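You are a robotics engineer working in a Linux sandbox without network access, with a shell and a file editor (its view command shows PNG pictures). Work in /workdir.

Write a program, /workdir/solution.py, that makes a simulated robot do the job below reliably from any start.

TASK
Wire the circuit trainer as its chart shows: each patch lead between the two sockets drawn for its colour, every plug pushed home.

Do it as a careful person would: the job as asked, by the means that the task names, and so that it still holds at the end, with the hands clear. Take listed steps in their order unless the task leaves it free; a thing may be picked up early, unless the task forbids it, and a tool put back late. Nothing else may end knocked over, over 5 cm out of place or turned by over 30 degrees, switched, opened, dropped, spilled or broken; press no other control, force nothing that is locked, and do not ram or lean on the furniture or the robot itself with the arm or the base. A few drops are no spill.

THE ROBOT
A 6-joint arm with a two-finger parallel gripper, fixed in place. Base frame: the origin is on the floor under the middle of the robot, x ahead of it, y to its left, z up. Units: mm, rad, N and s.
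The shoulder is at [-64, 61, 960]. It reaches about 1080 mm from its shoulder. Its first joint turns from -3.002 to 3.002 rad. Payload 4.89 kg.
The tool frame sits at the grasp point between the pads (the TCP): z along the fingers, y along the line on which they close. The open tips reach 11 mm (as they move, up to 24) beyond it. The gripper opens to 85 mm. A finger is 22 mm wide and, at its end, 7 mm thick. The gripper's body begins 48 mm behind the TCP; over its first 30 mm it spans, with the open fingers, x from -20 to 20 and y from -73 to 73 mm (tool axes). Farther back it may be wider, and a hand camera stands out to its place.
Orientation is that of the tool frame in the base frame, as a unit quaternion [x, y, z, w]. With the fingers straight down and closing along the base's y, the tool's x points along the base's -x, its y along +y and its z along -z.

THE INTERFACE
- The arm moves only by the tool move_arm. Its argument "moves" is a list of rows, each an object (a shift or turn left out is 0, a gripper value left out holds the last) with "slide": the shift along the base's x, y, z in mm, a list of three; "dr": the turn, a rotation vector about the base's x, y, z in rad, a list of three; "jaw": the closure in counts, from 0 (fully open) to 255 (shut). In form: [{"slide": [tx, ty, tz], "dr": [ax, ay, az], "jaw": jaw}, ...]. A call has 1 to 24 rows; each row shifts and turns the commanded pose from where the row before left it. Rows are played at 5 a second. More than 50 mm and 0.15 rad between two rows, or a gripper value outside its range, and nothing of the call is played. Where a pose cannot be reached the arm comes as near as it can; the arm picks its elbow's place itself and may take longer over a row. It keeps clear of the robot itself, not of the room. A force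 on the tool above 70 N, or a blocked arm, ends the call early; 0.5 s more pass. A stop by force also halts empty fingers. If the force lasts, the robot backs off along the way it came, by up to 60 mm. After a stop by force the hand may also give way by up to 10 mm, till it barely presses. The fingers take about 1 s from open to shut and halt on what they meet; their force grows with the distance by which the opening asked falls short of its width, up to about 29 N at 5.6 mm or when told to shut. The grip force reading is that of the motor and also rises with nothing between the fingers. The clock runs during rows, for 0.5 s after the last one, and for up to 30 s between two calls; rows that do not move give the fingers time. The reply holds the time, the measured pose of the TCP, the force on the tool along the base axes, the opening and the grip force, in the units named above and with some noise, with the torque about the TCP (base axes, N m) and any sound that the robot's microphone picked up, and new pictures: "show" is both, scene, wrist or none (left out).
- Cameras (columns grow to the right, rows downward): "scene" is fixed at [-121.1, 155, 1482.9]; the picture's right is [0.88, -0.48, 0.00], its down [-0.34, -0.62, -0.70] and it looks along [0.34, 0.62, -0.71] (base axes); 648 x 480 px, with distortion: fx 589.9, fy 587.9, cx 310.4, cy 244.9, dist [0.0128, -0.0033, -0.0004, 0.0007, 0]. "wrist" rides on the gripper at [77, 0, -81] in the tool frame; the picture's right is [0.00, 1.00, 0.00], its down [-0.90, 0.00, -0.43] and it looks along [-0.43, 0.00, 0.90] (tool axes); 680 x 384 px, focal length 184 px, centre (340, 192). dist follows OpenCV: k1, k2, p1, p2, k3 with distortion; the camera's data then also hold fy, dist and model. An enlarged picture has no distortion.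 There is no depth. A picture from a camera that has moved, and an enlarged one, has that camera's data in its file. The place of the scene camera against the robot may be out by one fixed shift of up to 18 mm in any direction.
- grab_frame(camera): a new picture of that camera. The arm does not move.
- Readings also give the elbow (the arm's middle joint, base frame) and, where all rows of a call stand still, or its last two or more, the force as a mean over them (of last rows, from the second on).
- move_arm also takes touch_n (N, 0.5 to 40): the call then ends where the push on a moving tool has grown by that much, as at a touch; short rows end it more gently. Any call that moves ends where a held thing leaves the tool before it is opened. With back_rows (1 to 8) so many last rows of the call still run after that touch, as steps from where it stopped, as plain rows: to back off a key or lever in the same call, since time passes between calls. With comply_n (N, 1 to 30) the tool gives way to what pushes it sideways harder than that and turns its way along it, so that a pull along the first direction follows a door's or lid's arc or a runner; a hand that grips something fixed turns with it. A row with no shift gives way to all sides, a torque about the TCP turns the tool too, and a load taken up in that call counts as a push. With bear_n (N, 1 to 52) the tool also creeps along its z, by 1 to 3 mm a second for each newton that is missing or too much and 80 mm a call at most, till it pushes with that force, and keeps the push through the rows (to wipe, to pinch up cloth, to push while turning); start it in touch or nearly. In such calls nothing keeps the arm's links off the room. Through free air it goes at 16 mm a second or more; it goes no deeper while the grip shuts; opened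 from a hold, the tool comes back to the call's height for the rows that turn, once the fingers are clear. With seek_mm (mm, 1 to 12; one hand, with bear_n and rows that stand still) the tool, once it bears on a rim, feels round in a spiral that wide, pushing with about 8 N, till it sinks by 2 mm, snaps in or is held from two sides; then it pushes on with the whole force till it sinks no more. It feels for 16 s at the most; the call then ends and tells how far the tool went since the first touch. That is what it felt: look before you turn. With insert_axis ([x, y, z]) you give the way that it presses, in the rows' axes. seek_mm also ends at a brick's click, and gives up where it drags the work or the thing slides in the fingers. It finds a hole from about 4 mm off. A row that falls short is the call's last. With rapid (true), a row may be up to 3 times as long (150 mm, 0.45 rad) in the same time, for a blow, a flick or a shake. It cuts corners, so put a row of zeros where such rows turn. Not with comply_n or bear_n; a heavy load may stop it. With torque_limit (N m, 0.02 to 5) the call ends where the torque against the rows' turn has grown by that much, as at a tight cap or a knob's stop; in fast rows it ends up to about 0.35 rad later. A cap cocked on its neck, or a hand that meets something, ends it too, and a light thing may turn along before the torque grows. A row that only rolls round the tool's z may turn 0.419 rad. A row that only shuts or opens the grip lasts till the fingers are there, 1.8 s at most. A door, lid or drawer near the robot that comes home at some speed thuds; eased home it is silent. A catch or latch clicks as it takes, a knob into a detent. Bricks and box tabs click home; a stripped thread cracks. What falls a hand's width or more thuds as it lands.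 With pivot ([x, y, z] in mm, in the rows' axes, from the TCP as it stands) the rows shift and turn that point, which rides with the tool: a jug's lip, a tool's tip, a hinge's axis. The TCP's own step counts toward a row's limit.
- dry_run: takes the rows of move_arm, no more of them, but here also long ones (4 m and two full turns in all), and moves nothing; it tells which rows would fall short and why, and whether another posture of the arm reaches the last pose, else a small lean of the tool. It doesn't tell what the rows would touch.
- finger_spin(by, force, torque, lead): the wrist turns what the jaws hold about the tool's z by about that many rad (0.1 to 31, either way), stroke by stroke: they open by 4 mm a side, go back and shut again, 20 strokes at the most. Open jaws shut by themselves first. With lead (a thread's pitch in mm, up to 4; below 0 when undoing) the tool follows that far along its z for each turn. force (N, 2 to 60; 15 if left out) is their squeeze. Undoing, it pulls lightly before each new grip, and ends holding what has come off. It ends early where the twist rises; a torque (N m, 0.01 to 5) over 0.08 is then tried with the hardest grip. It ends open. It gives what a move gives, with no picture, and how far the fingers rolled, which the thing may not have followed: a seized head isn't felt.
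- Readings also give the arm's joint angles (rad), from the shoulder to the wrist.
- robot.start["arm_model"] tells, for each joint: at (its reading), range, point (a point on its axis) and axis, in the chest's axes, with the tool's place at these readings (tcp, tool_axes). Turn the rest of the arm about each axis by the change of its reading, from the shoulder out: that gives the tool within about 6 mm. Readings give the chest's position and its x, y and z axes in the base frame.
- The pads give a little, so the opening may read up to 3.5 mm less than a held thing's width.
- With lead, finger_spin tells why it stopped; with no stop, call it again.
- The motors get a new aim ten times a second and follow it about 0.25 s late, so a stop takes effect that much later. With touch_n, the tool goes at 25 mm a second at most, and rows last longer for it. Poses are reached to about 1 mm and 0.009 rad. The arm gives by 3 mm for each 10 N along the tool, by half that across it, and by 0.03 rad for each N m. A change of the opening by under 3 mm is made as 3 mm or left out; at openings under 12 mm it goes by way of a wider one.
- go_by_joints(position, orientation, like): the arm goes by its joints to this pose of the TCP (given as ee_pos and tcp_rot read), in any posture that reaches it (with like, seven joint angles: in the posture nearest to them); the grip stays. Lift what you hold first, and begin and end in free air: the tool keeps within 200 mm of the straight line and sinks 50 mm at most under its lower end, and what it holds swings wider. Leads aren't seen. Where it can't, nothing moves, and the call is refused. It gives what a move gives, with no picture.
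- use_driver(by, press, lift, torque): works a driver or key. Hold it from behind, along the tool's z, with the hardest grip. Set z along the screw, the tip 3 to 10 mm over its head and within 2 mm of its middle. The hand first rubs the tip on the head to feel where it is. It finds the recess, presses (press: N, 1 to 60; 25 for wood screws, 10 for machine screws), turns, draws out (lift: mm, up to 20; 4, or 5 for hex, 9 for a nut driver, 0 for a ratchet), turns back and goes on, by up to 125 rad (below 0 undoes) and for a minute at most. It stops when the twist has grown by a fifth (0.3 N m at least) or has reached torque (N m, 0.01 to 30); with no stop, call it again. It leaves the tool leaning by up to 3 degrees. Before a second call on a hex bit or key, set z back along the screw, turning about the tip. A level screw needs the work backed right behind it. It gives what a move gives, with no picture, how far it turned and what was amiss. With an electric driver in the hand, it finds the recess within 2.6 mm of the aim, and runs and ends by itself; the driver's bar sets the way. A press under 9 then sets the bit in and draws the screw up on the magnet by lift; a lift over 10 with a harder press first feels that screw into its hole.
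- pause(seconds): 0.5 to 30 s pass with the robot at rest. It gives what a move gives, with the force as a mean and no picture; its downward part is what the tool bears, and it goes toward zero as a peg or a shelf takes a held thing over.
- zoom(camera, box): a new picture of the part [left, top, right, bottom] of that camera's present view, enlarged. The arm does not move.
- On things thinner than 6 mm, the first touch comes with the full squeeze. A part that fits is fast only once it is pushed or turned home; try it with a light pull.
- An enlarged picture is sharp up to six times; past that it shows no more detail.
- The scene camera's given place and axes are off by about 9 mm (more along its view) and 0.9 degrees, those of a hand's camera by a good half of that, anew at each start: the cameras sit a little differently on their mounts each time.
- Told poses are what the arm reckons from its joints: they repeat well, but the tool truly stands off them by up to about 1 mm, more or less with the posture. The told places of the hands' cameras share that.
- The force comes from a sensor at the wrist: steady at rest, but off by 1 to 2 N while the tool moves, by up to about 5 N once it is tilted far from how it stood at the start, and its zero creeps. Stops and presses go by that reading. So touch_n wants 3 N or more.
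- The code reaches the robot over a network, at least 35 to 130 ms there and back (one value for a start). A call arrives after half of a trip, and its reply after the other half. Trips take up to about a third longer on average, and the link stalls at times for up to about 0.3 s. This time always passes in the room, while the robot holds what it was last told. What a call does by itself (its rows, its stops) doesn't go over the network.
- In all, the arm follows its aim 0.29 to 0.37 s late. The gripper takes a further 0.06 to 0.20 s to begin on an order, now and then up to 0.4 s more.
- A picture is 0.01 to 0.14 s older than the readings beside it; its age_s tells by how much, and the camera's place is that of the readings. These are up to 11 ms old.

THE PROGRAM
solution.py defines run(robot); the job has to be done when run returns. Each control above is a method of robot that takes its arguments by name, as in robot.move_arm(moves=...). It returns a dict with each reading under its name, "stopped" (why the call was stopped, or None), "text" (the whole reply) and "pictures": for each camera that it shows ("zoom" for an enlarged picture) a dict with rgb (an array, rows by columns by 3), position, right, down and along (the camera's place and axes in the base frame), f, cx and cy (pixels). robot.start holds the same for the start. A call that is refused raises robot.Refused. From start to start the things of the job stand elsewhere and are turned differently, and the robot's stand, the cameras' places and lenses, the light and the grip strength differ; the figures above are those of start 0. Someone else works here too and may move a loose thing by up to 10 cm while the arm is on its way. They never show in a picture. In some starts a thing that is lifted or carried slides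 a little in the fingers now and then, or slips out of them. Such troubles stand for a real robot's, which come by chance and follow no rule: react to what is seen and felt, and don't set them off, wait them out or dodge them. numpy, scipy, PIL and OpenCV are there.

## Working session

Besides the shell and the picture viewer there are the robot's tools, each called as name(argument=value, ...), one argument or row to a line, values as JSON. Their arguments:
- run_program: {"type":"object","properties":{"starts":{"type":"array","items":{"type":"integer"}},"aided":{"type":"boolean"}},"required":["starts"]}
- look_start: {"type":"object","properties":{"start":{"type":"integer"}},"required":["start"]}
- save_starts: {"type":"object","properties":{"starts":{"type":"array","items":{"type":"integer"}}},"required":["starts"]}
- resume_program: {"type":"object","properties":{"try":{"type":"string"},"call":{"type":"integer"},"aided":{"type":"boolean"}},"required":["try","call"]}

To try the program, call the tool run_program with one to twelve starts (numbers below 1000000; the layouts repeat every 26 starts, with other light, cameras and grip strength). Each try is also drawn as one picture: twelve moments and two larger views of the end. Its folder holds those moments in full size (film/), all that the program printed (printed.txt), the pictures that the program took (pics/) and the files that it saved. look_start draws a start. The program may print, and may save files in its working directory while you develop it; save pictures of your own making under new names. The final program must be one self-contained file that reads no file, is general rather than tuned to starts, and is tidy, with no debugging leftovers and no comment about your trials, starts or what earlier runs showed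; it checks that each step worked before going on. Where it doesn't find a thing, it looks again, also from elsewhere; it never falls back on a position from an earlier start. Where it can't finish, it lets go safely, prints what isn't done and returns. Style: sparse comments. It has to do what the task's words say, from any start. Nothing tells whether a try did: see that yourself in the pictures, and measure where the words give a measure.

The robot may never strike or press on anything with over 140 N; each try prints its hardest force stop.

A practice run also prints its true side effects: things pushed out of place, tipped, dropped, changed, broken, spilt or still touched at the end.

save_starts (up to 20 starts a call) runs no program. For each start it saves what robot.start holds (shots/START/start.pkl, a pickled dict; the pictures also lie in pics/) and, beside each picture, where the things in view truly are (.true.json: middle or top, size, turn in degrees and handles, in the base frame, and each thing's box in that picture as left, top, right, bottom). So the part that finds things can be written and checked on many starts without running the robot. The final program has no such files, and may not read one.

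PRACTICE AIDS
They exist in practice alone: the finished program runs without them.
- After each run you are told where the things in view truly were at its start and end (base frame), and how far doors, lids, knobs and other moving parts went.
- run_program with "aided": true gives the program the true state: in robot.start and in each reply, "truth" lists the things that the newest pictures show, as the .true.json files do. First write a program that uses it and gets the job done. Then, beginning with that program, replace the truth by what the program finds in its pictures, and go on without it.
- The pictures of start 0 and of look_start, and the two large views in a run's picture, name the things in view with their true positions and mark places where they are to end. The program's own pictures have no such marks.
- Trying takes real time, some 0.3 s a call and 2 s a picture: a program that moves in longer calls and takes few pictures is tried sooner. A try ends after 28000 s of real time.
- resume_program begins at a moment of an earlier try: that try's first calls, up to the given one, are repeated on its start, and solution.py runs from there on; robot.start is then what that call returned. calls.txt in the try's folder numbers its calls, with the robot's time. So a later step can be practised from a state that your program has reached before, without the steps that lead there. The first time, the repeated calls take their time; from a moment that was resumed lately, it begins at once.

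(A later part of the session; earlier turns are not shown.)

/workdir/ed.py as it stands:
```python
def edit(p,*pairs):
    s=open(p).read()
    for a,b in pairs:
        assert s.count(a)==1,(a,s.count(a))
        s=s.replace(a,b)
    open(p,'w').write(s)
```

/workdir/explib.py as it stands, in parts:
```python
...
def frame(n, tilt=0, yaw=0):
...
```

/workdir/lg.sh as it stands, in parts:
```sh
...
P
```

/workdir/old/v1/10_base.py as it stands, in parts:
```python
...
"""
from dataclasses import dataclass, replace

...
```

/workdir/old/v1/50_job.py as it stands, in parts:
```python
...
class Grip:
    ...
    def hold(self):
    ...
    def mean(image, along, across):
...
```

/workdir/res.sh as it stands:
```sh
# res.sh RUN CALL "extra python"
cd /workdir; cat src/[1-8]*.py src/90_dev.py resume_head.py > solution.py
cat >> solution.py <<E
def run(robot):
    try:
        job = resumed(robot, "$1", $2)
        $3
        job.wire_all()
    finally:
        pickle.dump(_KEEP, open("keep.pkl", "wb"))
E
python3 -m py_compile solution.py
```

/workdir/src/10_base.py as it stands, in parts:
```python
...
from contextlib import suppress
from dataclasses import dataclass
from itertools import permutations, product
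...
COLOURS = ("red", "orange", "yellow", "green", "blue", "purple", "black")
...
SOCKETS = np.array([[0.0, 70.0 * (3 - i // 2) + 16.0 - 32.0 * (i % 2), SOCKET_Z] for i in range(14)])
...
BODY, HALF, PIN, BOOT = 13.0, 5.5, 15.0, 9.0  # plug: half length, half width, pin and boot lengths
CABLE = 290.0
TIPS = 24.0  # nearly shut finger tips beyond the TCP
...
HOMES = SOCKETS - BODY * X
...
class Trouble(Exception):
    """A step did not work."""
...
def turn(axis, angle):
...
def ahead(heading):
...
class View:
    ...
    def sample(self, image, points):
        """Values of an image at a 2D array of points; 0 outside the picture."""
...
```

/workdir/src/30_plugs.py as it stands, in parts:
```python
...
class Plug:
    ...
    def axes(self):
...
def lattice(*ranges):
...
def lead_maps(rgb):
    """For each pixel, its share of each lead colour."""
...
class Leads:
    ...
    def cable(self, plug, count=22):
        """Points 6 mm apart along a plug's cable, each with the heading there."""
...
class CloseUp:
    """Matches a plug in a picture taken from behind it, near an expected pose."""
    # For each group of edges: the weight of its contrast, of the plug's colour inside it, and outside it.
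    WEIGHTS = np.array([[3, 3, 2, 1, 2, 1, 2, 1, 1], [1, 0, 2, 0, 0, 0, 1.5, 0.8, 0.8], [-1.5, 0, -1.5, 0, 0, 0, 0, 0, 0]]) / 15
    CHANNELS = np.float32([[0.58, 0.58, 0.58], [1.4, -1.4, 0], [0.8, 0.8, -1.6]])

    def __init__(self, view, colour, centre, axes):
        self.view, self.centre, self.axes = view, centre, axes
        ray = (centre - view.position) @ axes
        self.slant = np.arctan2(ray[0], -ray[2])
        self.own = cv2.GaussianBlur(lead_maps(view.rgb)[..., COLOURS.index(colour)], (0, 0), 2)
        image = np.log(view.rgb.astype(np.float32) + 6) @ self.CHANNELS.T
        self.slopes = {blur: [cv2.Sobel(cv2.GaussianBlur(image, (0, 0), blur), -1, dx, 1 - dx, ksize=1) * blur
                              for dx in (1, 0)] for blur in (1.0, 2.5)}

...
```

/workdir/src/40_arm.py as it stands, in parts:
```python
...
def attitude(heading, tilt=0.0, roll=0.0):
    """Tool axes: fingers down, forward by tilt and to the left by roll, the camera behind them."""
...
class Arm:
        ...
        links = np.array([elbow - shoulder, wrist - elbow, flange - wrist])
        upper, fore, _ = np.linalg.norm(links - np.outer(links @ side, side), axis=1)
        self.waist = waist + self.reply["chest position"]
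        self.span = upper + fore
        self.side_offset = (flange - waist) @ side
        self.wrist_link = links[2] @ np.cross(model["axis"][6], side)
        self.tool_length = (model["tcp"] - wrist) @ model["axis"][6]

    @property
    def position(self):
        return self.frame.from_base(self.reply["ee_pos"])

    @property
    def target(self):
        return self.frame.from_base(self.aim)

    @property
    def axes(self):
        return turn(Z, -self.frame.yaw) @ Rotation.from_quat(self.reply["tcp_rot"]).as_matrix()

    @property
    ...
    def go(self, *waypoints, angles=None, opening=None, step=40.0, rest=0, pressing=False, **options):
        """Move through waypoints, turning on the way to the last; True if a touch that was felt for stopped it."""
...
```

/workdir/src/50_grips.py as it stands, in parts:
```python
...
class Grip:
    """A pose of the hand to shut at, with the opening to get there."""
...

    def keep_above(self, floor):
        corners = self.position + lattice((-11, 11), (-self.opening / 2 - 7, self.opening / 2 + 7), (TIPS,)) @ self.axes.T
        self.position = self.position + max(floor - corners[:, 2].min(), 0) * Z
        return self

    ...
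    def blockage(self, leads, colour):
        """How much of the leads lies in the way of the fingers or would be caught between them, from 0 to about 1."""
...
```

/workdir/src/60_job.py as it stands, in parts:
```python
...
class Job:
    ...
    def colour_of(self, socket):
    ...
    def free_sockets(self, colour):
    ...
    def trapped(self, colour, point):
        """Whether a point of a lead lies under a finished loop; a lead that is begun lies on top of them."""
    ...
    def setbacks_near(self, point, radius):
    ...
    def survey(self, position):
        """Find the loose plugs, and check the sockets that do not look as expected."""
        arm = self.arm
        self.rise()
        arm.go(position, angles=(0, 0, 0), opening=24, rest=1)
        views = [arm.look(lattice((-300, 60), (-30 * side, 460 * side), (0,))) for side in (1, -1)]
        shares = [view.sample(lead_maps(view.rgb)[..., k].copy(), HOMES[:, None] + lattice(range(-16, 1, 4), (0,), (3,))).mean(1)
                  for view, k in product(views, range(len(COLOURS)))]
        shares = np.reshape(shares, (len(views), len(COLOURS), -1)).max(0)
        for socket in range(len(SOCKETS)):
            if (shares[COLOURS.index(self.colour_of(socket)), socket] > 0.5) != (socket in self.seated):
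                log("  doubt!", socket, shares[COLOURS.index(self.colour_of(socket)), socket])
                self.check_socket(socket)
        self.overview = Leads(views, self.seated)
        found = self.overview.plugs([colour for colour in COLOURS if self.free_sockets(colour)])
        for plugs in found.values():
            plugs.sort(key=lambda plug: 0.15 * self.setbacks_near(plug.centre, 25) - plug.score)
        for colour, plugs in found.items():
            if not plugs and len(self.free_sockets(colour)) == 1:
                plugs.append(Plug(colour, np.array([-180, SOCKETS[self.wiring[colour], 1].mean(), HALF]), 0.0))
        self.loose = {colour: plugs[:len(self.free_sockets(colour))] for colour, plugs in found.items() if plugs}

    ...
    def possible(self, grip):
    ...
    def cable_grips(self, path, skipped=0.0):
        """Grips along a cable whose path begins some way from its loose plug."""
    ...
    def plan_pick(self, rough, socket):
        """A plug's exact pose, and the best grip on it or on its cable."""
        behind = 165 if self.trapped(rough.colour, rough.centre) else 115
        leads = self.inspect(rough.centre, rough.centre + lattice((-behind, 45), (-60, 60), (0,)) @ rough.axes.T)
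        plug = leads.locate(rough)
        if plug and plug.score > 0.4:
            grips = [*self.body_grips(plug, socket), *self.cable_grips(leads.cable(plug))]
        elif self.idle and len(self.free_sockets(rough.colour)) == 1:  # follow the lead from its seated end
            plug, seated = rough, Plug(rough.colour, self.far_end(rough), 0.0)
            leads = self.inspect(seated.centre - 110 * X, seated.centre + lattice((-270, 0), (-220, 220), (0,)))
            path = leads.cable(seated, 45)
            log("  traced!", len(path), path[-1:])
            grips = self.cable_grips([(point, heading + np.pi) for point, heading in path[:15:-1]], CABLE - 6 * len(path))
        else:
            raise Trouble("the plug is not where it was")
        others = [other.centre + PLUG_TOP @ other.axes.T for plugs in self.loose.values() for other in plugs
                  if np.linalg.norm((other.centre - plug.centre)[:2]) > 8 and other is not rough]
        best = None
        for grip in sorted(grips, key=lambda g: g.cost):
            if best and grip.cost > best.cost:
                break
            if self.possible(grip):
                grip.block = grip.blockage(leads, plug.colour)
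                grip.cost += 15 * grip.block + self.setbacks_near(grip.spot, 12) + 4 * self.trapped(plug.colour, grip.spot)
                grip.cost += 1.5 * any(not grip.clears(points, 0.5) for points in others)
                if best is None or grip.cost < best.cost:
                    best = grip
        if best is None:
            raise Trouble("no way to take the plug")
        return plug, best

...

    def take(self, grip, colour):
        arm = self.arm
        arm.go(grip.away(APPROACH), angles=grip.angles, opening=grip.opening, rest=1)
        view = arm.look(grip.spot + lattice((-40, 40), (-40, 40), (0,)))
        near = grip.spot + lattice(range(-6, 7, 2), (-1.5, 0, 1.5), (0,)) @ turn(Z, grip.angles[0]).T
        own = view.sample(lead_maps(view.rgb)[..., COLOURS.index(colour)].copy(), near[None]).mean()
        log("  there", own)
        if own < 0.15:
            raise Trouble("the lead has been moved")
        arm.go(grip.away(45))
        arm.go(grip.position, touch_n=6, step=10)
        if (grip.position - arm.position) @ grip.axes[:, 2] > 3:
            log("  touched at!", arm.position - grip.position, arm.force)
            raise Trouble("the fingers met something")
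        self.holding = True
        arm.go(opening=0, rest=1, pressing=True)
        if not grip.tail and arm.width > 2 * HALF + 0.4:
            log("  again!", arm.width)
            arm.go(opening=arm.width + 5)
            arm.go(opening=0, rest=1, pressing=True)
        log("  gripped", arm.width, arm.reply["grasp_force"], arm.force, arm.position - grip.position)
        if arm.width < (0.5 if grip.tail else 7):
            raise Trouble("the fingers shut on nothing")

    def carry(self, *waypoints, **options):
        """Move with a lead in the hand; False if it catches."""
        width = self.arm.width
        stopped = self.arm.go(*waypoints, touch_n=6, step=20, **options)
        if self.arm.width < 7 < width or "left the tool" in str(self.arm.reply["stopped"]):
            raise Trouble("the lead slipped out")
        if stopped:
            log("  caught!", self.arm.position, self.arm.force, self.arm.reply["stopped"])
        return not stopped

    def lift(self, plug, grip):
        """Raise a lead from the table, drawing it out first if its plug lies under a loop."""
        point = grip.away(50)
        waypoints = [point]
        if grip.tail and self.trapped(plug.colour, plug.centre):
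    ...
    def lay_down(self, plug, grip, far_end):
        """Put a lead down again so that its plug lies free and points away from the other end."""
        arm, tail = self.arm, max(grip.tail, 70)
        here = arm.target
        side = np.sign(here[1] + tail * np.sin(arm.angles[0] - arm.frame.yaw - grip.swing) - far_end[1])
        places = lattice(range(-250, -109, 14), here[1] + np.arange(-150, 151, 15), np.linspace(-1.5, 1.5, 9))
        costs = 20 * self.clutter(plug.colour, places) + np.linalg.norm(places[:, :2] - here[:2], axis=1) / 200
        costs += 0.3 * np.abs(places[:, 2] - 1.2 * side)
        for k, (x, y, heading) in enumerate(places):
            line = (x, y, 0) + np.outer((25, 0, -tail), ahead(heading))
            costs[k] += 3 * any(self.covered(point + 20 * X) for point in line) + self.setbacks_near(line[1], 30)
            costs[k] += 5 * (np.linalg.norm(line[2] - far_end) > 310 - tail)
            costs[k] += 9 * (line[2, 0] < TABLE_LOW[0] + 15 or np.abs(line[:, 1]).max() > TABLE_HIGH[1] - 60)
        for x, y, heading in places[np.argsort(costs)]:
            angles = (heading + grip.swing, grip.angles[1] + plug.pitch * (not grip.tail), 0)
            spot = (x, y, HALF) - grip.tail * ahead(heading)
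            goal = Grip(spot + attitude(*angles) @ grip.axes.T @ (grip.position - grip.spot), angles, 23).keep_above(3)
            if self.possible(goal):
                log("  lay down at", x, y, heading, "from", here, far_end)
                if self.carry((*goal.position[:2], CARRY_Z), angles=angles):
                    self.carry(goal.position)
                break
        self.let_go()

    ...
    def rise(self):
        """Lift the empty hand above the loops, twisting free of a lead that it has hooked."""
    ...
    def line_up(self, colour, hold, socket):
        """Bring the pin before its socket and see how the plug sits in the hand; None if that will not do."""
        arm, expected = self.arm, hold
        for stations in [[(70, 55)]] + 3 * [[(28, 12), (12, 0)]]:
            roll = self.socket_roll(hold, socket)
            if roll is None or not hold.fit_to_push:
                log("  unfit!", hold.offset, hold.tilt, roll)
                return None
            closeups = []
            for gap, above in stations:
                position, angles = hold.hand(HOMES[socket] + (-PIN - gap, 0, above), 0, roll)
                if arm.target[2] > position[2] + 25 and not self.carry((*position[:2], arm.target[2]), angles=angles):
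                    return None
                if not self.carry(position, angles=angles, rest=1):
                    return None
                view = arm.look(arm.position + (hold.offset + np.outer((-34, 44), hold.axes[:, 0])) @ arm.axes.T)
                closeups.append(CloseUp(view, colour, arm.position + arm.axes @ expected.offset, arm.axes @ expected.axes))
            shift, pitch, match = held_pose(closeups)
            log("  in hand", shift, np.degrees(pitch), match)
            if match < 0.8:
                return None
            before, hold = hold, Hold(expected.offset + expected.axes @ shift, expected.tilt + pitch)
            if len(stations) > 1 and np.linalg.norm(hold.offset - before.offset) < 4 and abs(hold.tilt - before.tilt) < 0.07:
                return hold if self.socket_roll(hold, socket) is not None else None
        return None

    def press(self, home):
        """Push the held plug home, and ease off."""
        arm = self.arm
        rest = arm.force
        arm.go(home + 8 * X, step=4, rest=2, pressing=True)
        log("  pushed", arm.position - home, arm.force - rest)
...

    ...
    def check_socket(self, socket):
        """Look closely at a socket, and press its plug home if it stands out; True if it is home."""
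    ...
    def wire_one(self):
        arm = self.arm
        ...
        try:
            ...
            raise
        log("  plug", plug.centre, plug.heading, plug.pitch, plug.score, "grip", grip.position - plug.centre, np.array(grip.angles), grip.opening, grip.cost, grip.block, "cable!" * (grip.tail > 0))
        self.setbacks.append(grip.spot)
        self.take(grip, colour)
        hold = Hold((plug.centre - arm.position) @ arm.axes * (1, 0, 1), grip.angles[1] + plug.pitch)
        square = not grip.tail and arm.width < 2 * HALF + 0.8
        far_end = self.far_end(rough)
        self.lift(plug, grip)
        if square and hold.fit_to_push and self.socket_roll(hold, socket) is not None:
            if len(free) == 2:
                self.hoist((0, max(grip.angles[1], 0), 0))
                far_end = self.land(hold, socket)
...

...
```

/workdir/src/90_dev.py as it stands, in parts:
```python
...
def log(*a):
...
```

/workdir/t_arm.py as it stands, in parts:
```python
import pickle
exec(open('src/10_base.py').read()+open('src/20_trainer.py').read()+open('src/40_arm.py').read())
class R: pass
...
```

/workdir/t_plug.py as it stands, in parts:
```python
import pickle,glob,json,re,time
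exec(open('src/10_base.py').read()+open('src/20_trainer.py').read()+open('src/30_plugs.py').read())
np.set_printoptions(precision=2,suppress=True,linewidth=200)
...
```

```bash
cd /workdir && python3 - <<'P'
import os,re,numpy as np
np.set_printoptions(precision=1,suppress=True,linewidth=200)
allr=[]
for r in sorted(os.listdir('runs')):
    if r[:3] not in('020','021','025'): continue
    L=open(f'runs/{r}/log.txt').read().split('\n'); rows=[]
    for i,l in enumerate(L):
        if l.strip().startswith('entered') and 'pushed' in L[i+1] and 'sought' not in L[i-1]:
            n=lambda s:[float(x) for x in re.findall(r'-?\d+\.?\d*(?:e-?\d+)?',s)]
            rows.append(n(l)+n(L[i+1]))
    if rows:
        A=np.array(rows); allr.append(A)
        print(r[4:],len(A),'ent y,z',A[:,1:3].mean(0),A[:,1:3].std(0),'push y,z',A[:,7:9].mean(0),'F',A[:,9:].mean(0),'jam',int((A[:,6]<-2).sum()))
A=np.vstack(allr); J=A[:,6]<-2
print(A[J].mean(0),A[J].std(0)); print(A[~J].mean(0),A[~J].std(0))
P
```

```text
start33 14 ent y,z [-0.  -0.2] [0.3 0.5] push y,z [-0.1 -0. ] F [-15.9   2.6   1.6] jam 0
start39 14 ent y,z [-0.2 -0.2] [0.3 0.5] push y,z [-0.2 -0. ] F [-20.5   2.9   2.9] jam 5
start44 14 ent y,z [0.  0.3] [0.3 0.7] push y,z [-0.1  0.4] F [-17.9   2.8   2.2] jam 1
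start47 12 ent y,z [-0.1  0.4] [0.4 0.4] push y,z [-0.2  0.6] F [-17.3   2.3   2.5] jam 0
start49 14 ent y,z [-0.  -0.1] [0.4 0.4] push y,z [-0.   0.2] F [-21.7  -0.3   4.3] jam 0
start50 14 ent y,z [-0.2  0.3] [0.4 0.4] push y,z [-0.4  0.5] F [-17.6   2.2   2.3] jam 0
start32 14 ent y,z [-0.2  0.1] [0.3 0.6] push y,z [-0.3  0.4] F [-17.8   3.    2.3] jam 2
start37 14 ent y,z [-0.3 -0. ] [0.3 0.5] push y,z [-0.5  0.3] F [-20.3   3.7   2.4] jam 0
start38 14 ent y,z [ 0.  -0.3] [0.3 0.4] push y,z [-0.1 -0.1] F [-16.9   2.5   2.1] jam 0
start40 13 ent y,z [ 0.1 -0.2] [0.3 0.4] push y,z [ 0.  -0.2] F [-16.4   2.6   1.8] jam 0
start42 14 ent y,z [ 0.2 -0.1] [0.3 0.4] push y,z [0.1 0.2] F [-17.3   2.6   1.8] jam 1
start45 14 ent y,z [-0.2 -0.2] [0.3 0.4] push y,z [-0.3  0. ] F [-17.2   3.5   2. ] jam 1
start55 14 ent y,z [-0.1  0.1] [0.3 0.6] push y,z [-0.1  0.3] F [-18.    2.1   2.3] jam 0
start51 14 ent y,z [-0.1  0.3] [0.4 0.3] push y,z [-0.2  0.6] F [-19.3   3.6   2.9] jam 0
start53 14 ent y,z [-0.  -0.1] [0.3 0.4] push y,z [-0.   0.1] F [-17.4   2.3   2.7] jam 0
start56 14 ent y,z [-0.1 -0.2] [0.3 0.5] push y,z [-0.1 -0.1] F [-16.5   2.4   1.7] jam 0
start57 14 ent y,z [0.1 0.1] [0.4 0.4] push y,z [-0.1  0.3] F [-17.6   2.8   2.7] jam 0
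start60 14 ent y,z [0.1 0.2] [0.4 0.5] push y,z [-0.   0.2] F [-16.4   3.3   2.1] jam 0
start61 14 ent y,z [-0.1 -0.1] [0.2 0.3] push y,z [-0.2  0.2] F [-19.    3.5   2.2] jam 0
start67 14 ent y,z [-0.1 -0. ] [0.3 0.4] push y,z [-0.2  0.1] F [-16.4   2.3   1.6] jam 0
start69 12 ent y,z [ 0.2 -0.1] [0.4 0.4] push y,z [0.  0.1] F [-19.6   2.4   3.1] jam 2
start72 14 ent y,z [ 0.4 -0.2] [0.5 0.2] push y,z [0.3 0.1] F [-19.7   3.3   2.4] jam 1
start74 14 ent y,z [-0.2 -0.1] [0.3 0.6] push y,z [-0.3  0.2] F [-16.7   2.9   1.6] jam 0
start75 15 ent y,z [-0.3 -0.2] [0.3 0.5] push y,z [-0.3 -0.1] F [-20.2  -0.5   3.6] jam 0
start77 14 ent y,z [-0.2  0. ] [0.4 0.2] push y,z [-0.3  0.2] F [-17.8   3.1   2.6] jam 2
[ -9.7   0.    0.1  -4.9   0.6   0.8  -3.2  -0.2   0.5 -25.9   5.4   3.6] [0.3 0.5 0.7 0.9 1.  1.3 0.5 0.4 0.7 2.5 1.9 0.9]
[ -9.5  -0.1  -0.   -4.5   0.4   0.5   0.4  -0.1   0.2 -17.7   2.4   2.3] [0.7 0.4 0.5 1.4 1.2 1.2 0.4 0.4 0.5 3.3 1.8 1.3]
```

```bash
cd /workdir && python3 - <<'P'
from ed import edit
edit('src/60_job.py',
('''        for x, y, heading in places[np.argsort(costs)]:
            angles = (heading + grip.swing, grip.angles[1] + plug.pitch * (not grip.tail), 0)
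''','''        rolls = (0.4, -0.4, 0) if arm.width > 14.5 else (0,)  # a plug held by its edges is tipped onto a side
        for (x, y, heading), roll in product(places[np.argsort(costs)], rolls):
            angles = (heading + grip.swing, grip.angles[1] + plug.pitch * (not grip.tail), roll)
'''),
('''                grip.block = grip.blockage(leads, plug.colour)
                grip.cost += 15 * grip.block + self.setbacks_near(grip.spot, 12) + 4 * self.trapped(plug.colour, grip.spot)
''','''                grip.cost += 15 * grip.blockage(leads, plug.colour) + 4 * self.trapped(plug.colour, grip.spot)
                grip.cost += self.setbacks_near(grip.spot, 12)
'''),
("grip.opening, grip.cost, grip.block, ","grip.opening, grip.cost, "),
('''        rest = arm.force
        arm.go(home + 8 * X''','''        rest = arm.force  # DEV
        arm.go(home + 8 * X'''),
('''        rest = arm.force
        home[1:]''','''        rest = arm.force  # DEV
        home[1:]'''))
edit('src/40_arm.py',('''    @property
    def force(self):
        return np.array(self.reply.get("mean force", self.reply["force"])) @ turn(Z, self.frame.yaw)

''',''))
s=open('src/90_dev.py').read()
open('src/90_dev.py','w').write(s+'''Arm.force = property(lambda self: np.array(self.reply.get("mean force", self.reply["force"])) @ turn(Z, self.frame.yaw))
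''')
P
cat > fin.sh <<'P'
cd /workdir; cat src/[1-8]*.py | grep -v -E '^\s*log\(|# DEV$' > final.py; python3 -m py_compile final.py; awk 'length>120{print FILENAME": "FNR": "length}' final.py; python3 -m pyflakes final.py 2>&1 | head; wc -l final.py
P
sh fin.sh; awk '$2>618 && $2<632' runs/021_start40/calls.txt | tr '\n' ';'
```

```text
final.py: 449: 128
final.py: 686: 122
final.py: 839: 129
final.py: 988: 122
final.py: 1134: 123
final.py: 1139: 125
python3.13: No module named pyflakes
1308 final.py
350 620.2 s move_arm;351 625.0 s move_arm;352 626.4 s move_arm;353 627.8 s move_arm;354 630.8 s move_arm;355 630.9 s zoom;356 631.0 s zoom;Sorry: IndentationError: expected an indented block after 'if' statement on line 1035 (final.py, line 1036)
```

save_starts(
  starts=[40],
)

```text
shots/40: start.pkl, pics/000_scene.true.json, pics/000_wrist.true.json
```

```bash
cd /workdir && python3 - <<'P'
from ed import edit
edit('src/60_job.py',
('''        if stopped:
            log("  caught!", self.arm.position, self.arm.force, self.arm.reply["stopped"])
''','''        if stopped: log("  caught!", self.arm.position, self.arm.force, self.arm.reply["stopped"])  # DEV
'''),
('''        shares = [view.sample(lead_maps(view.rgb)[..., k].copy(), HOMES[:, None] + lattice(range(-16, 1, 4), (0,), (3,))).mean(1)
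                  for view, k in product(views, range(len(COLOURS)))]
        shares = np.reshape(shares, (len(views), len(COLOURS), -1)).max(0)
        for socket in range(len(SOCKETS)):
            if (shares[COLOURS.index(self.colour_of(socket)), socket] > 0.5) != (socket in self.seated):
                log("  doubt!", socket, shares[COLOURS.index(self.colour_of(socket)), socket])
                self.check_socket(socket)
''','''        backs = HOMES[:, None] + lattice(range(-16, 1, 4), (0,), (3,))
        shares = np.max([[view.sample(share, backs).mean(1) for share in cv2.split(lead_maps(view.rgb))]
                         for view in views], 0)
        for socket in range(len(SOCKETS)):
            if (shares[COLOURS.index(self.colour_of(socket)), socket] > 0.5) != (socket in self.seated):
                log("  doubt!", socket, shares[COLOURS.index(self.colour_of(socket)), socket])
                self.check_socket(socket)
                self.rise()
'''),
('''        """A plug's exact pose, and the best grip on it or on its cable."""
        behind''','''        """A plug's exact pose and the best grip on it or its cable; a hidden one is sought from its seated end."""
        behind'''),
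('''        elif self.idle and len(self.free_sockets(rough.colour)) == 1:  # follow the lead from its seated end
''','''        elif self.idle and len(self.free_sockets(rough.colour)) == 1:
'''),
('''            path = leads.cable(seated, 45)
            log("  traced!", len(path), path[-1:])
            grips = self.cable_grips([(point, heading + np.pi) for point, heading in path[:15:-1]], CABLE - 6 * len(path))
''','''            path = [(point, heading + np.pi) for point, heading in leads.cable(seated, 45)]
            log("  traced!", len(path), path[-1:])
            grips = self.cable_grips(path[:15:-1], CABLE - 6 * len(path))
'''),
('''                closeups.append(CloseUp(view, colour, arm.position + arm.axes @ expected.offset, arm.axes @ expected.axes))
''','''                centre = arm.position + arm.axes @ expected.offset
                closeups.append(CloseUp(view, colour, centre, arm.axes @ expected.axes))
'''),
('''            if len(stations) > 1 and np.linalg.norm(hold.offset - before.offset) < 4 and abs(hold.tilt - before.tilt) < 0.07:
''','''            steady = np.linalg.norm(hold.offset - before.offset) < 4 and abs(hold.tilt - before.tilt) < 0.07
            if steady and len(stations) > 1:
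'''))
edit('src/30_plugs.py',('''    WEIGHTS = np.array([[3, 3, 2, 1, 2, 1, 2, 1, 1], [1, 0, 2, 0, 0, 0, 1.5, 0.8, 0.8], [-1.5, 0, -1.5, 0, 0, 0, 0, 0, 0]]) / 15
''','''    WEIGHTS = np.array([[3, 3, 2, 1, 2, 1, 2, 1, 1],
                        [1, 0, 2, 0, 0, 0, 1.5, 0.8, 0.8],
                        [-1.5, 0, -1.5, 0, 0, 0, 0, 0, 0]]) / 15
'''))
edit('src/50_grips.py',('''        corners = self.position + lattice((-11, 11), (-self.opening / 2 - 7, self.opening / 2 + 7), (TIPS,)) @ self.axes.T
''','''        outer = self.opening / 2 + 7
        corners = self.position + lattice((-11, 11), (-outer, outer), (TIPS,)) @ self.axes.T
'''))
P
sh fin.sh; sh res.sh 021_start40 353 ""
```

```text
python3.13: No module named pyflakes
1313 final.py
```

resume_program(
  try="021_start40",
  call=353,
)

```text
start 40: the program ran to its end; ended at 1245 s after 333 calls; force stops 0; side effects: none; picture: runs/032_start40/film.png
truly, at the start (base frame, mm): red patch lead middle [310.0, 765.0, 742.0]; red patch plug middle [228.0, 833.0, 745.0], turned 40.0 degrees; red patch plug middle [257.0, 857.0, 745.0], turned 40.0 degrees; orange patch lead middle [126.0, 632.0, 742.0]; orange patch plug middle [38.0, 678.0, 745.0], turned 48.0 degrees; orange patch plug middle [53.0, 715.0, 745.0], turned 50.0 degrees; yellow patch lead middle [156.0, 648.0, 744.0]; yellow patch plug middle [90.0, 733.0, 746.0], turned 30.0 degrees; yellow patch plug middle [126.0, 749.0, 745.0], turned 28.0 degrees; green patch lead middle [-7.0, 526.0, 742.0]; green patch plug middle [-113.0, 536.0, 745.0], turned 74.0 degrees; green patch plug middle [-103.0, 573.0, 745.0], turned 74.0 degrees; blue patch lead middle [348.0, 862.0, 742.0]; blue patch plug middle [260.0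, 920.0, 745.0], turned 47.0 degrees; blue patch plug middle [286.0, 948.0, 745.0], turned 47.0 degrees; purple patch lead middle [261.0, 646.0, 742.0]
truly, at the end (base frame, mm): red patch lead middle [30.0, 608.0, 772.0]; red patch plug middle [14.0, 727.0, 780.0], turned -138.0 degrees; red patch plug middle [-85.0, 628.0, 780.0], turned 45.0 degrees; orange patch lead middle [145.0, 720.0, 758.0]; orange patch plug middle [36.0, 750.0, 780.0], turned 45.0 degrees; orange patch plug middle [113.0, 826.0, 780.0], turned 45.0 degrees; yellow patch lead middle [244.0, 818.0, 758.0]; yellow patch plug middle [135.0, 849.0, 780.0], turned 45.0 degrees; yellow patch plug middle [212.0, 925.0, 780.0], turned 45.0 degrees; green patch lead middle [262.0, 842.0, 768.0]; green patch plug middle [234.0, 948.0, 780.0], turned 45.0 degrees; green patch plug middle [162.0, 876.0, 780.0], turned 26.0 degrees; blue patch lead middle [190.0, 773.0, 762.0]; blue patch plug middle [63.0, 777.0, 780.0], turned 45.0 degrees; blue patch plug middle [185.0, 898.0, 780.0], turned 45.0 degrees; purple patch lead middle [94.0, 678.0, 763.0]
 TROUBLE the lead slipped out
All leads are wired as the chart shows, and every plug is home.
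```

```bash
cd /workdir && R=$(ls runs | tail -1); echo $R; sh lg.sh $R | grep -v "^ \(red\|blue\|green\|yellow\|orange\|black\|purple\) " | head -32; python3 sm.py ${R%%_*}
```

```text
032_start40
634.0 purple -> 2 [-194. 94. 5.5] 1.04 0.99 
 plug [-194.5 92.7 9. ] 0.99 -0.15 0.88 grip [-4.35 -6.74 19.9 ] [1. 0.3 0. ] 23 0.37 #2-4
 there 0.99 #5
 again! 15.6 
 gripped 15.6 29.1 [-0.35 -0.58 1.2 ] [-0.08 -0.03 0.24] 
 laying down! 
 lay down at -180.0 58.5 1.12 from [-186.8 73.5 130. ] [-13. -16. 40.5] 
 STOP the held thing left the tool 
 TROUBLE the lead slipped out 
679.0 purple -> 2 [-186. 130. 5.5] 1.13 0.99 
 plug [-186. 126. 8.5] 1.00 -0.12 0.90 grip [-4.3 -6.85 20.2 ] [1.01 0.3 0. ] 23 0.36 #8-10
 there 0.99 #11
 again! 15.6 
 gripped 15.6 29.2 [-0.07 -0.55 1.04] [-0.15 1. 0.04] 
 laying down! 
 lay down at -166.0 76.6 1.12 from [-178.1 106.6 130. ] [-13. -16. 40.5] 
724.9 purple -> 2 [-170. 80. 5.5] 0.87 0.96 
 plug [-169.5 80.7 9. ] 0.86 -0.16 0.91 grip [-5.19 -6.04 19.6] [0.86 0.3 0. ] 23 0.36 #14-16
 there 0.99 #17
 again! 15.6 
 gripped 15.6 29.0 [-0.41 -0.54 1.1 ] [0.61 0.22 0.27] 
 laying down! 
 lay down at -194.0 48.5 1.12 from [-164.3 63.5 130. ] [-13. -16. 40.5] 
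770.5 purple -> 2 [-198. 50. 5.5] 1.04 0.87 
 plug [-198. 51.2 8.5 ] 1.02 -0.15 0.90 grip [-4.18 -6.85 19.9 ] [1.02 0.3 0. ] 23 0.40 #20-22
 there 0.99 #23
 again! 15.6 
 gripped 15.3 28.7 [-0.17 -0.11 1.42] [0.1 0.41 0.24] 
 laying down! 
 lay down at -208.0 16.7 1.12 from [-189.8 31.7 130. ] [-13. -16. 40.5] 
814.3 purple -> 2 [-212. 20. 5.5] 1.13 0.99 
 plug [-211.5 20. 8.5] 1.09 -0.12 0.87 grip [-3.69 -7.2 20.2 ] [1.1 0.3 0. ] 23 0.36 #26-28
032_start40 11 634pur lay,stop,TR:the lead slipped; 679pur lay; 724pur lay; 770pur lay; 814pur lay; 1043red cab
```

```bash
cd /workdir && python3 - <<'P'
from ed import edit
edit('src/50_grips.py',("from dataclasses","from dataclasses") if False else ('''    def keep_above(self, floor):''','''    def moved(self, spot, angles, opening):
        """The same grip, turned about the point that is taken, with that point at another spot."""
        position = spot + attitude(*angles) @ self.axes.T @ (self.position - self.spot)
        return replace(self, position=position, angles=angles, opening=opening, spot=spot)

    def keep_above(self, floor):'''))
edit('src/10_base.py',("from dataclasses import dataclass","from dataclasses import dataclass, replace"))
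edit('src/60_job.py',
('''        rolls = (0.4, -0.4, 0) if arm.width > 14.5 else (0,)  # a plug held by its edges is tipped onto a side
        for (x, y, heading), roll in product(places[np.argsort(costs)], rolls):
            angles = (heading + grip.swing, grip.angles[1] + plug.pitch * (not grip.tail), roll)
            spot = (x, y, HALF) - grip.tail * ahead(heading)
            goal = Grip(spot + attitude(*angles) @ grip.axes.T @ (grip.position - grip.spot), angles, 23).keep_above(3)
''','''        for x, y, heading in places[np.argsort(costs)]:
            angles = (heading + grip.swing, grip.angles[1] + plug.pitch * (not grip.tail), 0)
            goal = grip.moved((x, y, HALF) - grip.tail * ahead(heading), angles, 23).keep_above(3)
'''),
('''    def take(self, grip, colour):
        arm = self.arm
''','''    def take(self, grip, colour):
        """Shut the fingers on a lead; gives the grip that they end with."""
        arm = self.arm
'''),
('''        if not grip.tail and arm.width > 2 * HALF + 0.4:
            log("  again!", arm.width)
            arm.go(opening=arm.width + 5)
            arm.go(opening=0, rest=1, pressing=True)
''','''        if not grip.tail and arm.width > 2 * HALF + 0.4:
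            log("  again!", arm.width)
            grip = self.square_up(grip)
'''),
('''            raise Trouble("the fingers shut on nothing")
''','''            raise Trouble("the fingers shut on nothing")
        return grip

    def square_up(self, grip):
        """Shut again on a plug that sits askew, with the hand rolled if it is held by its edges."""
        arm, planned = self.arm, grip
        for roll in (0.3, -0.3) if arm.width > 13 else (planned.angles[2],):
            again = planned.moved(planned.spot, (*planned.angles[:2], roll), arm.width + 5).keep_above(0.5)
            if arm.width > 2 * HALF + 0.4 and self.possible(again):
                grip = again
                arm.go(opening=grip.opening)
                arm.go(grip.position, angles=grip.angles, touch_n=6)
                arm.go(opening=0, rest=1, pressing=True)
                log("  regrip", roll, arm.width, arm.position - grip.position, grip.position - planned.position)
        return grip
'''),
('''        self.take(grip, colour)
''','''        grip = self.take(grip, colour)
'''))
P
sh fin.sh; sh res.sh 021_start40 353 "job.advance(); return"
```

```text
python3.13: No module named pyflakes
1329 final.py
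```

resume_program(
  try="021_start40",
  call=353,
)

```text
start 40: the program ran to its end; ended at 680 s after 26 calls; force stops 0; side effects: none; picture: runs/033_start40/film.png
truly, at the start (base frame, mm): red patch lead middle [310.0, 765.0, 742.0]; red patch plug middle [228.0, 833.0, 745.0], turned 40.0 degrees; red patch plug middle [257.0, 857.0, 745.0], turned 40.0 degrees; orange patch lead middle [126.0, 632.0, 742.0]; orange patch plug middle [38.0, 678.0, 745.0], turned 48.0 degrees; orange patch plug middle [53.0, 715.0, 745.0], turned 50.0 degrees; yellow patch lead middle [156.0, 648.0, 744.0]; yellow patch plug middle [90.0, 733.0, 746.0], turned 30.0 degrees; yellow patch plug middle [126.0, 749.0, 745.0], turned 28.0 degrees; green patch lead middle [-7.0, 526.0, 742.0]; green patch plug middle [-113.0, 536.0, 745.0], turned 74.0 degrees; green patch plug middle [-103.0, 573.0, 745.0], turned 74.0 degrees; blue patch lead middle [348.0, 862.0, 742.0]; blue patch plug middle [260.0, 920.0, 745.0], turned 47.0 degrees; blue patch plug middle [286.0, 948.0, 745.0], turned 47.0 degrees; purple patch lead middle [261.0, 646.0, 742.0]
truly, at the end (base frame, mm): orange patch lead middle [145.0, 720.0, 759.0]; orange patch plug middle [36.0, 750.0, 780.0], turned 45.0 degrees; orange patch plug middle [113.0, 826.0, 780.0], turned 45.0 degrees; yellow patch lead middle [245.0, 818.0, 761.0]; yellow patch plug middle [135.0, 849.0, 780.0], turned 45.0 degrees; green patch lead middle [262.0, 842.0, 769.0]; green patch plug middle [234.0, 948.0, 780.0], turned 45.0 degrees; green patch plug middle [162.0, 876.0, 780.0], turned -3.0 degrees; blue patch lead middle [348.0, 862.0, 742.0]; blue patch plug middle [260.0, 920.0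, 745.0], turned 47.0 degrees; blue patch plug middle [286.0, 948.0, 745.0], turned 47.0 degrees; purple patch lead middle [192.0, 711.0, 750.0]; purple patch plug middle [129.0, 623.0, 752.0], turned 104.0 degrees; purple patch plug middle [86.0, 799.0, 780.0], turned 45.0 degrees; black patch lead middle [32.0, 603.0, 760.0]; black patch plug middle [-63.0, 651.0, 780.0], turned 45.0 degrees
```

```bash
cd /workdir && R=$(ls runs | tail -1); echo $R; sh lg.sh $R | grep -v "^ \(red\|blue\|green\|yellow\|orange\|black\|purple\) " | head -32
```

```text
033_start40
634.0 purple -> 2 [-194. 94. 5.5] 1.04 0.99 
 plug [-194.5 92.7 8.75] 1.00 -0.16 0.89 grip [-4.25 -6.76 19.7] [1.01 0.3 0. ] 23 0.33 #2-4
 there 0.99 #5
 again! 15.6 
 regrip 0.3 11.9 [-0.17 -0.01 0.82] [ 4.94 -3.1 2.12] 
 regrip -0.3 11.9 [-0.27 -0.37 1.17] [-4.94 3.1 1.58] 
 gripped 11.9 28.6 [ 1.22 -1.84 4.32] [-0.27 -0.37 1.17] 
 laying down! 
 lay down at -166.0 69.0 1.12 from [-203.5 84.0 130. ] [-13. -16. 40.5] 
 caught! [-167.2 64.4 31.2] [ 0.71 -0.28 1.2 ] force 
```

```bash
cd /workdir && python3 - <<'P'
from ed import edit
edit('src/60_job.py',
('''            if arm.width > 2 * HALF + 0.4 and self.possible(again):
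''','''            if self.possible(again):
'''),
('''                log("  regrip", roll, arm.width, arm.position - grip.position, grip.position - planned.position)
''','''                log("  regrip", roll, arm.width, arm.position - grip.position, grip.position - planned.position)
                if arm.width < 13:
                    break
'''),
('''        square = not grip.tail and arm.width < 2 * HALF + 0.8
        far_end = self.far_end(rough)
        self.lift(plug, grip)
''','''        far_end = self.far_end(rough)
        self.lift(plug, grip)
        square = not grip.tail and arm.width < 2 * HALF + 1
        log("  lifted", arm.width)
'''))
P
sh fin.sh; sh res.sh 021_start40 353 "job.advance(); return"
```

```text
python3.13: No module named pyflakes
1331 final.py
```

resume_program(
  try="021_start40",
  call=353,
)

```text
start 40: the program ran to its end; ended at 686 s after 35 calls; force stops 0; side effects: none; picture: runs/034_start40/film.png
truly, at the start (base frame, mm): red patch lead middle [310.0, 765.0, 742.0]; red patch plug middle [228.0, 833.0, 745.0], turned 40.0 degrees; red patch plug middle [257.0, 857.0, 745.0], turned 40.0 degrees; orange patch lead middle [126.0, 632.0, 742.0]; orange patch plug middle [38.0, 678.0, 745.0], turned 48.0 degrees; orange patch plug middle [53.0, 715.0, 745.0], turned 50.0 degrees; yellow patch lead middle [156.0, 648.0, 744.0]; yellow patch plug middle [90.0, 733.0, 746.0], turned 30.0 degrees; yellow patch plug middle [126.0, 749.0, 745.0], turned 28.0 degrees; green patch lead middle [-7.0, 526.0, 742.0]; green patch plug middle [-113.0, 536.0, 745.0], turned 74.0 degrees; green patch plug middle [-103.0, 573.0, 745.0], turned 74.0 degrees; blue patch lead middle [348.0, 862.0,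 742.0]; blue patch plug middle [260.0, 920.0, 745.0], turned 47.0 degrees; blue patch plug middle [286.0, 948.0, 745.0], turned 47.0 degrees; purple patch lead middle [261.0, 646.0, 742.0]
truly, at the end (base frame, mm): red patch lead middle [310.0, 765.0, 742.0]; red patch plug middle [228.0, 833.0, 745.0], turned 40.0 degrees; red patch plug middle [257.0, 857.0, 745.0], turned 40.0 degrees; orange patch lead middle [145.0, 719.0, 759.0]; orange patch plug middle [36.0, 750.0, 780.0], turned 45.0 degrees; orange patch plug middle [113.0, 826.0, 780.0], turned 45.0 degrees; yellow patch lead middle [245.0, 818.0, 761.0]; yellow patch plug middle [135.0, 849.0, 780.0], turned 45.0 degrees; yellow patch plug middle [212.0, 925.0, 780.0], turned 45.0 degrees; green patch lead middle [262.0, 842.0, 769.0]; green patch plug middle [234.0, 948.0, 780.0], turned 45.0 degrees; green patch plug middle [162.0, 876.0, 780.0], turned -3.0 degrees; blue patch lead middle [348.0, 862.0, 742.0]; blue patch plug middle [260.0, 920.0, 745.0], turned 47.0 degrees; blue patch plug middle [286.0, 948.0, 745.0], turned 47.0 degrees; purple patch lead middle [93.0, 676.0, 769.0]
```

```bash
cd /workdir && R=$(ls runs | tail -1); echo $R; sh lg.sh $R | grep -v "^ \(red\|blue\|green\|yellow\|orange\|black\|purple\) " | head -32; cat runs/02[015]_*/log.txt | awk '$1=="gripped" && $2>11.3{print $2}' | sort -n | uniq -c | tr '\n' ';'
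```

```text
034_start40
634.0 purple -> 2 [-194. 94. 5.5] 1.04 0.99 
 plug [-194.2 92.7 8.5 ] 0.98 -0.13 0.89 grip [-4.46 -6.72 20.0] [0.98 0.3 0. ] 23 0.34 #2-4
 there 0.99 #5
 again! 15.3 
 regrip 0.3 11.9 [ 0.08 -0.16 1.56] [ 4.94 -3.28 2.03] 
 gripped 11.9 28.6 [-1.53 1.48 2.24] [ 0.08 -0.16 1.56] 
 lifted 11.6 
 in hand [0.61 1.2 1.14] -5.15 1.12 #6
 in hand [1.08 1.27 0.91] -6.58 0.99 #7-8
 entered [-9.73 0.33 0.55] [-4.17 0.2 1.3 ] 
 pushed [ 1.58 0.64 -0.35] [-12.6 2.97 0.71] 
 held gap 0.25 #9
 seated -0.25 #10
      4 11.5;      1 11.6;      1 11.7;      1 11.9;      2 12.0;      1 14.8;      2 15.1;      2 15.2;      1 15.3;      7 15.6;
```

```bash
cd /workdir && ls && cat mk.sh fin.sh && sh mk.sh && wc -l solution.py src/* && ls tries 2>/dev/null | tail -5
```

```text
__pycache__
ba0.py
ba1.py
ds.py
e_slip.py
ed.py
exp1.py
exp2.py
explib.py
fin.sh
final.py
kv.py
lg.sh
lib.py
mk.sh
mont.py
old
pics
res.sh
resume_head.py
runs
shots
sm.py
solution.py
src
start0
t1.py
t10.py
t11.py
t12.py
t13.py
t14.py
t15.py
t16.py
t2.py
t3.py
t4.py
t5.py
t6.py
t7.py
t8.py
t9.py
t_arm.py
t_black.py
t_col.py
t_est.py
t_est2.py
t_est3.py
t_find.py
t_find2.py
t_hand.py
t_ov.py
t_ov2.py
t_plug.py
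t_prof.py
t_reach.py
t_show.py
util.py
view
cd /workdir; cat src/[1-8]*.py src/90_dev.py > solution.py; python3 -m py_compile solution.py; rm -f log.txt
cd /workdir; cat src/[1-8]*.py | grep -v -E '^\s*log\(|# DEV$' > final.py; python3 -m py_compile final.py; awk 'length>120{print FILENAME": "FNR": "length}' final.py; python3 -m pyflakes final.py 2>&1 | head; wc -l final.py
  1411 solution.py
   106 src/10_base.py
   137 src/20_trainer.py
   261 src/30_plugs.py
   125 src/40_arm.py
    90 src/50_grips.py
   647 src/60_job.py
    45 src/90_dev.py
  2822 total
```

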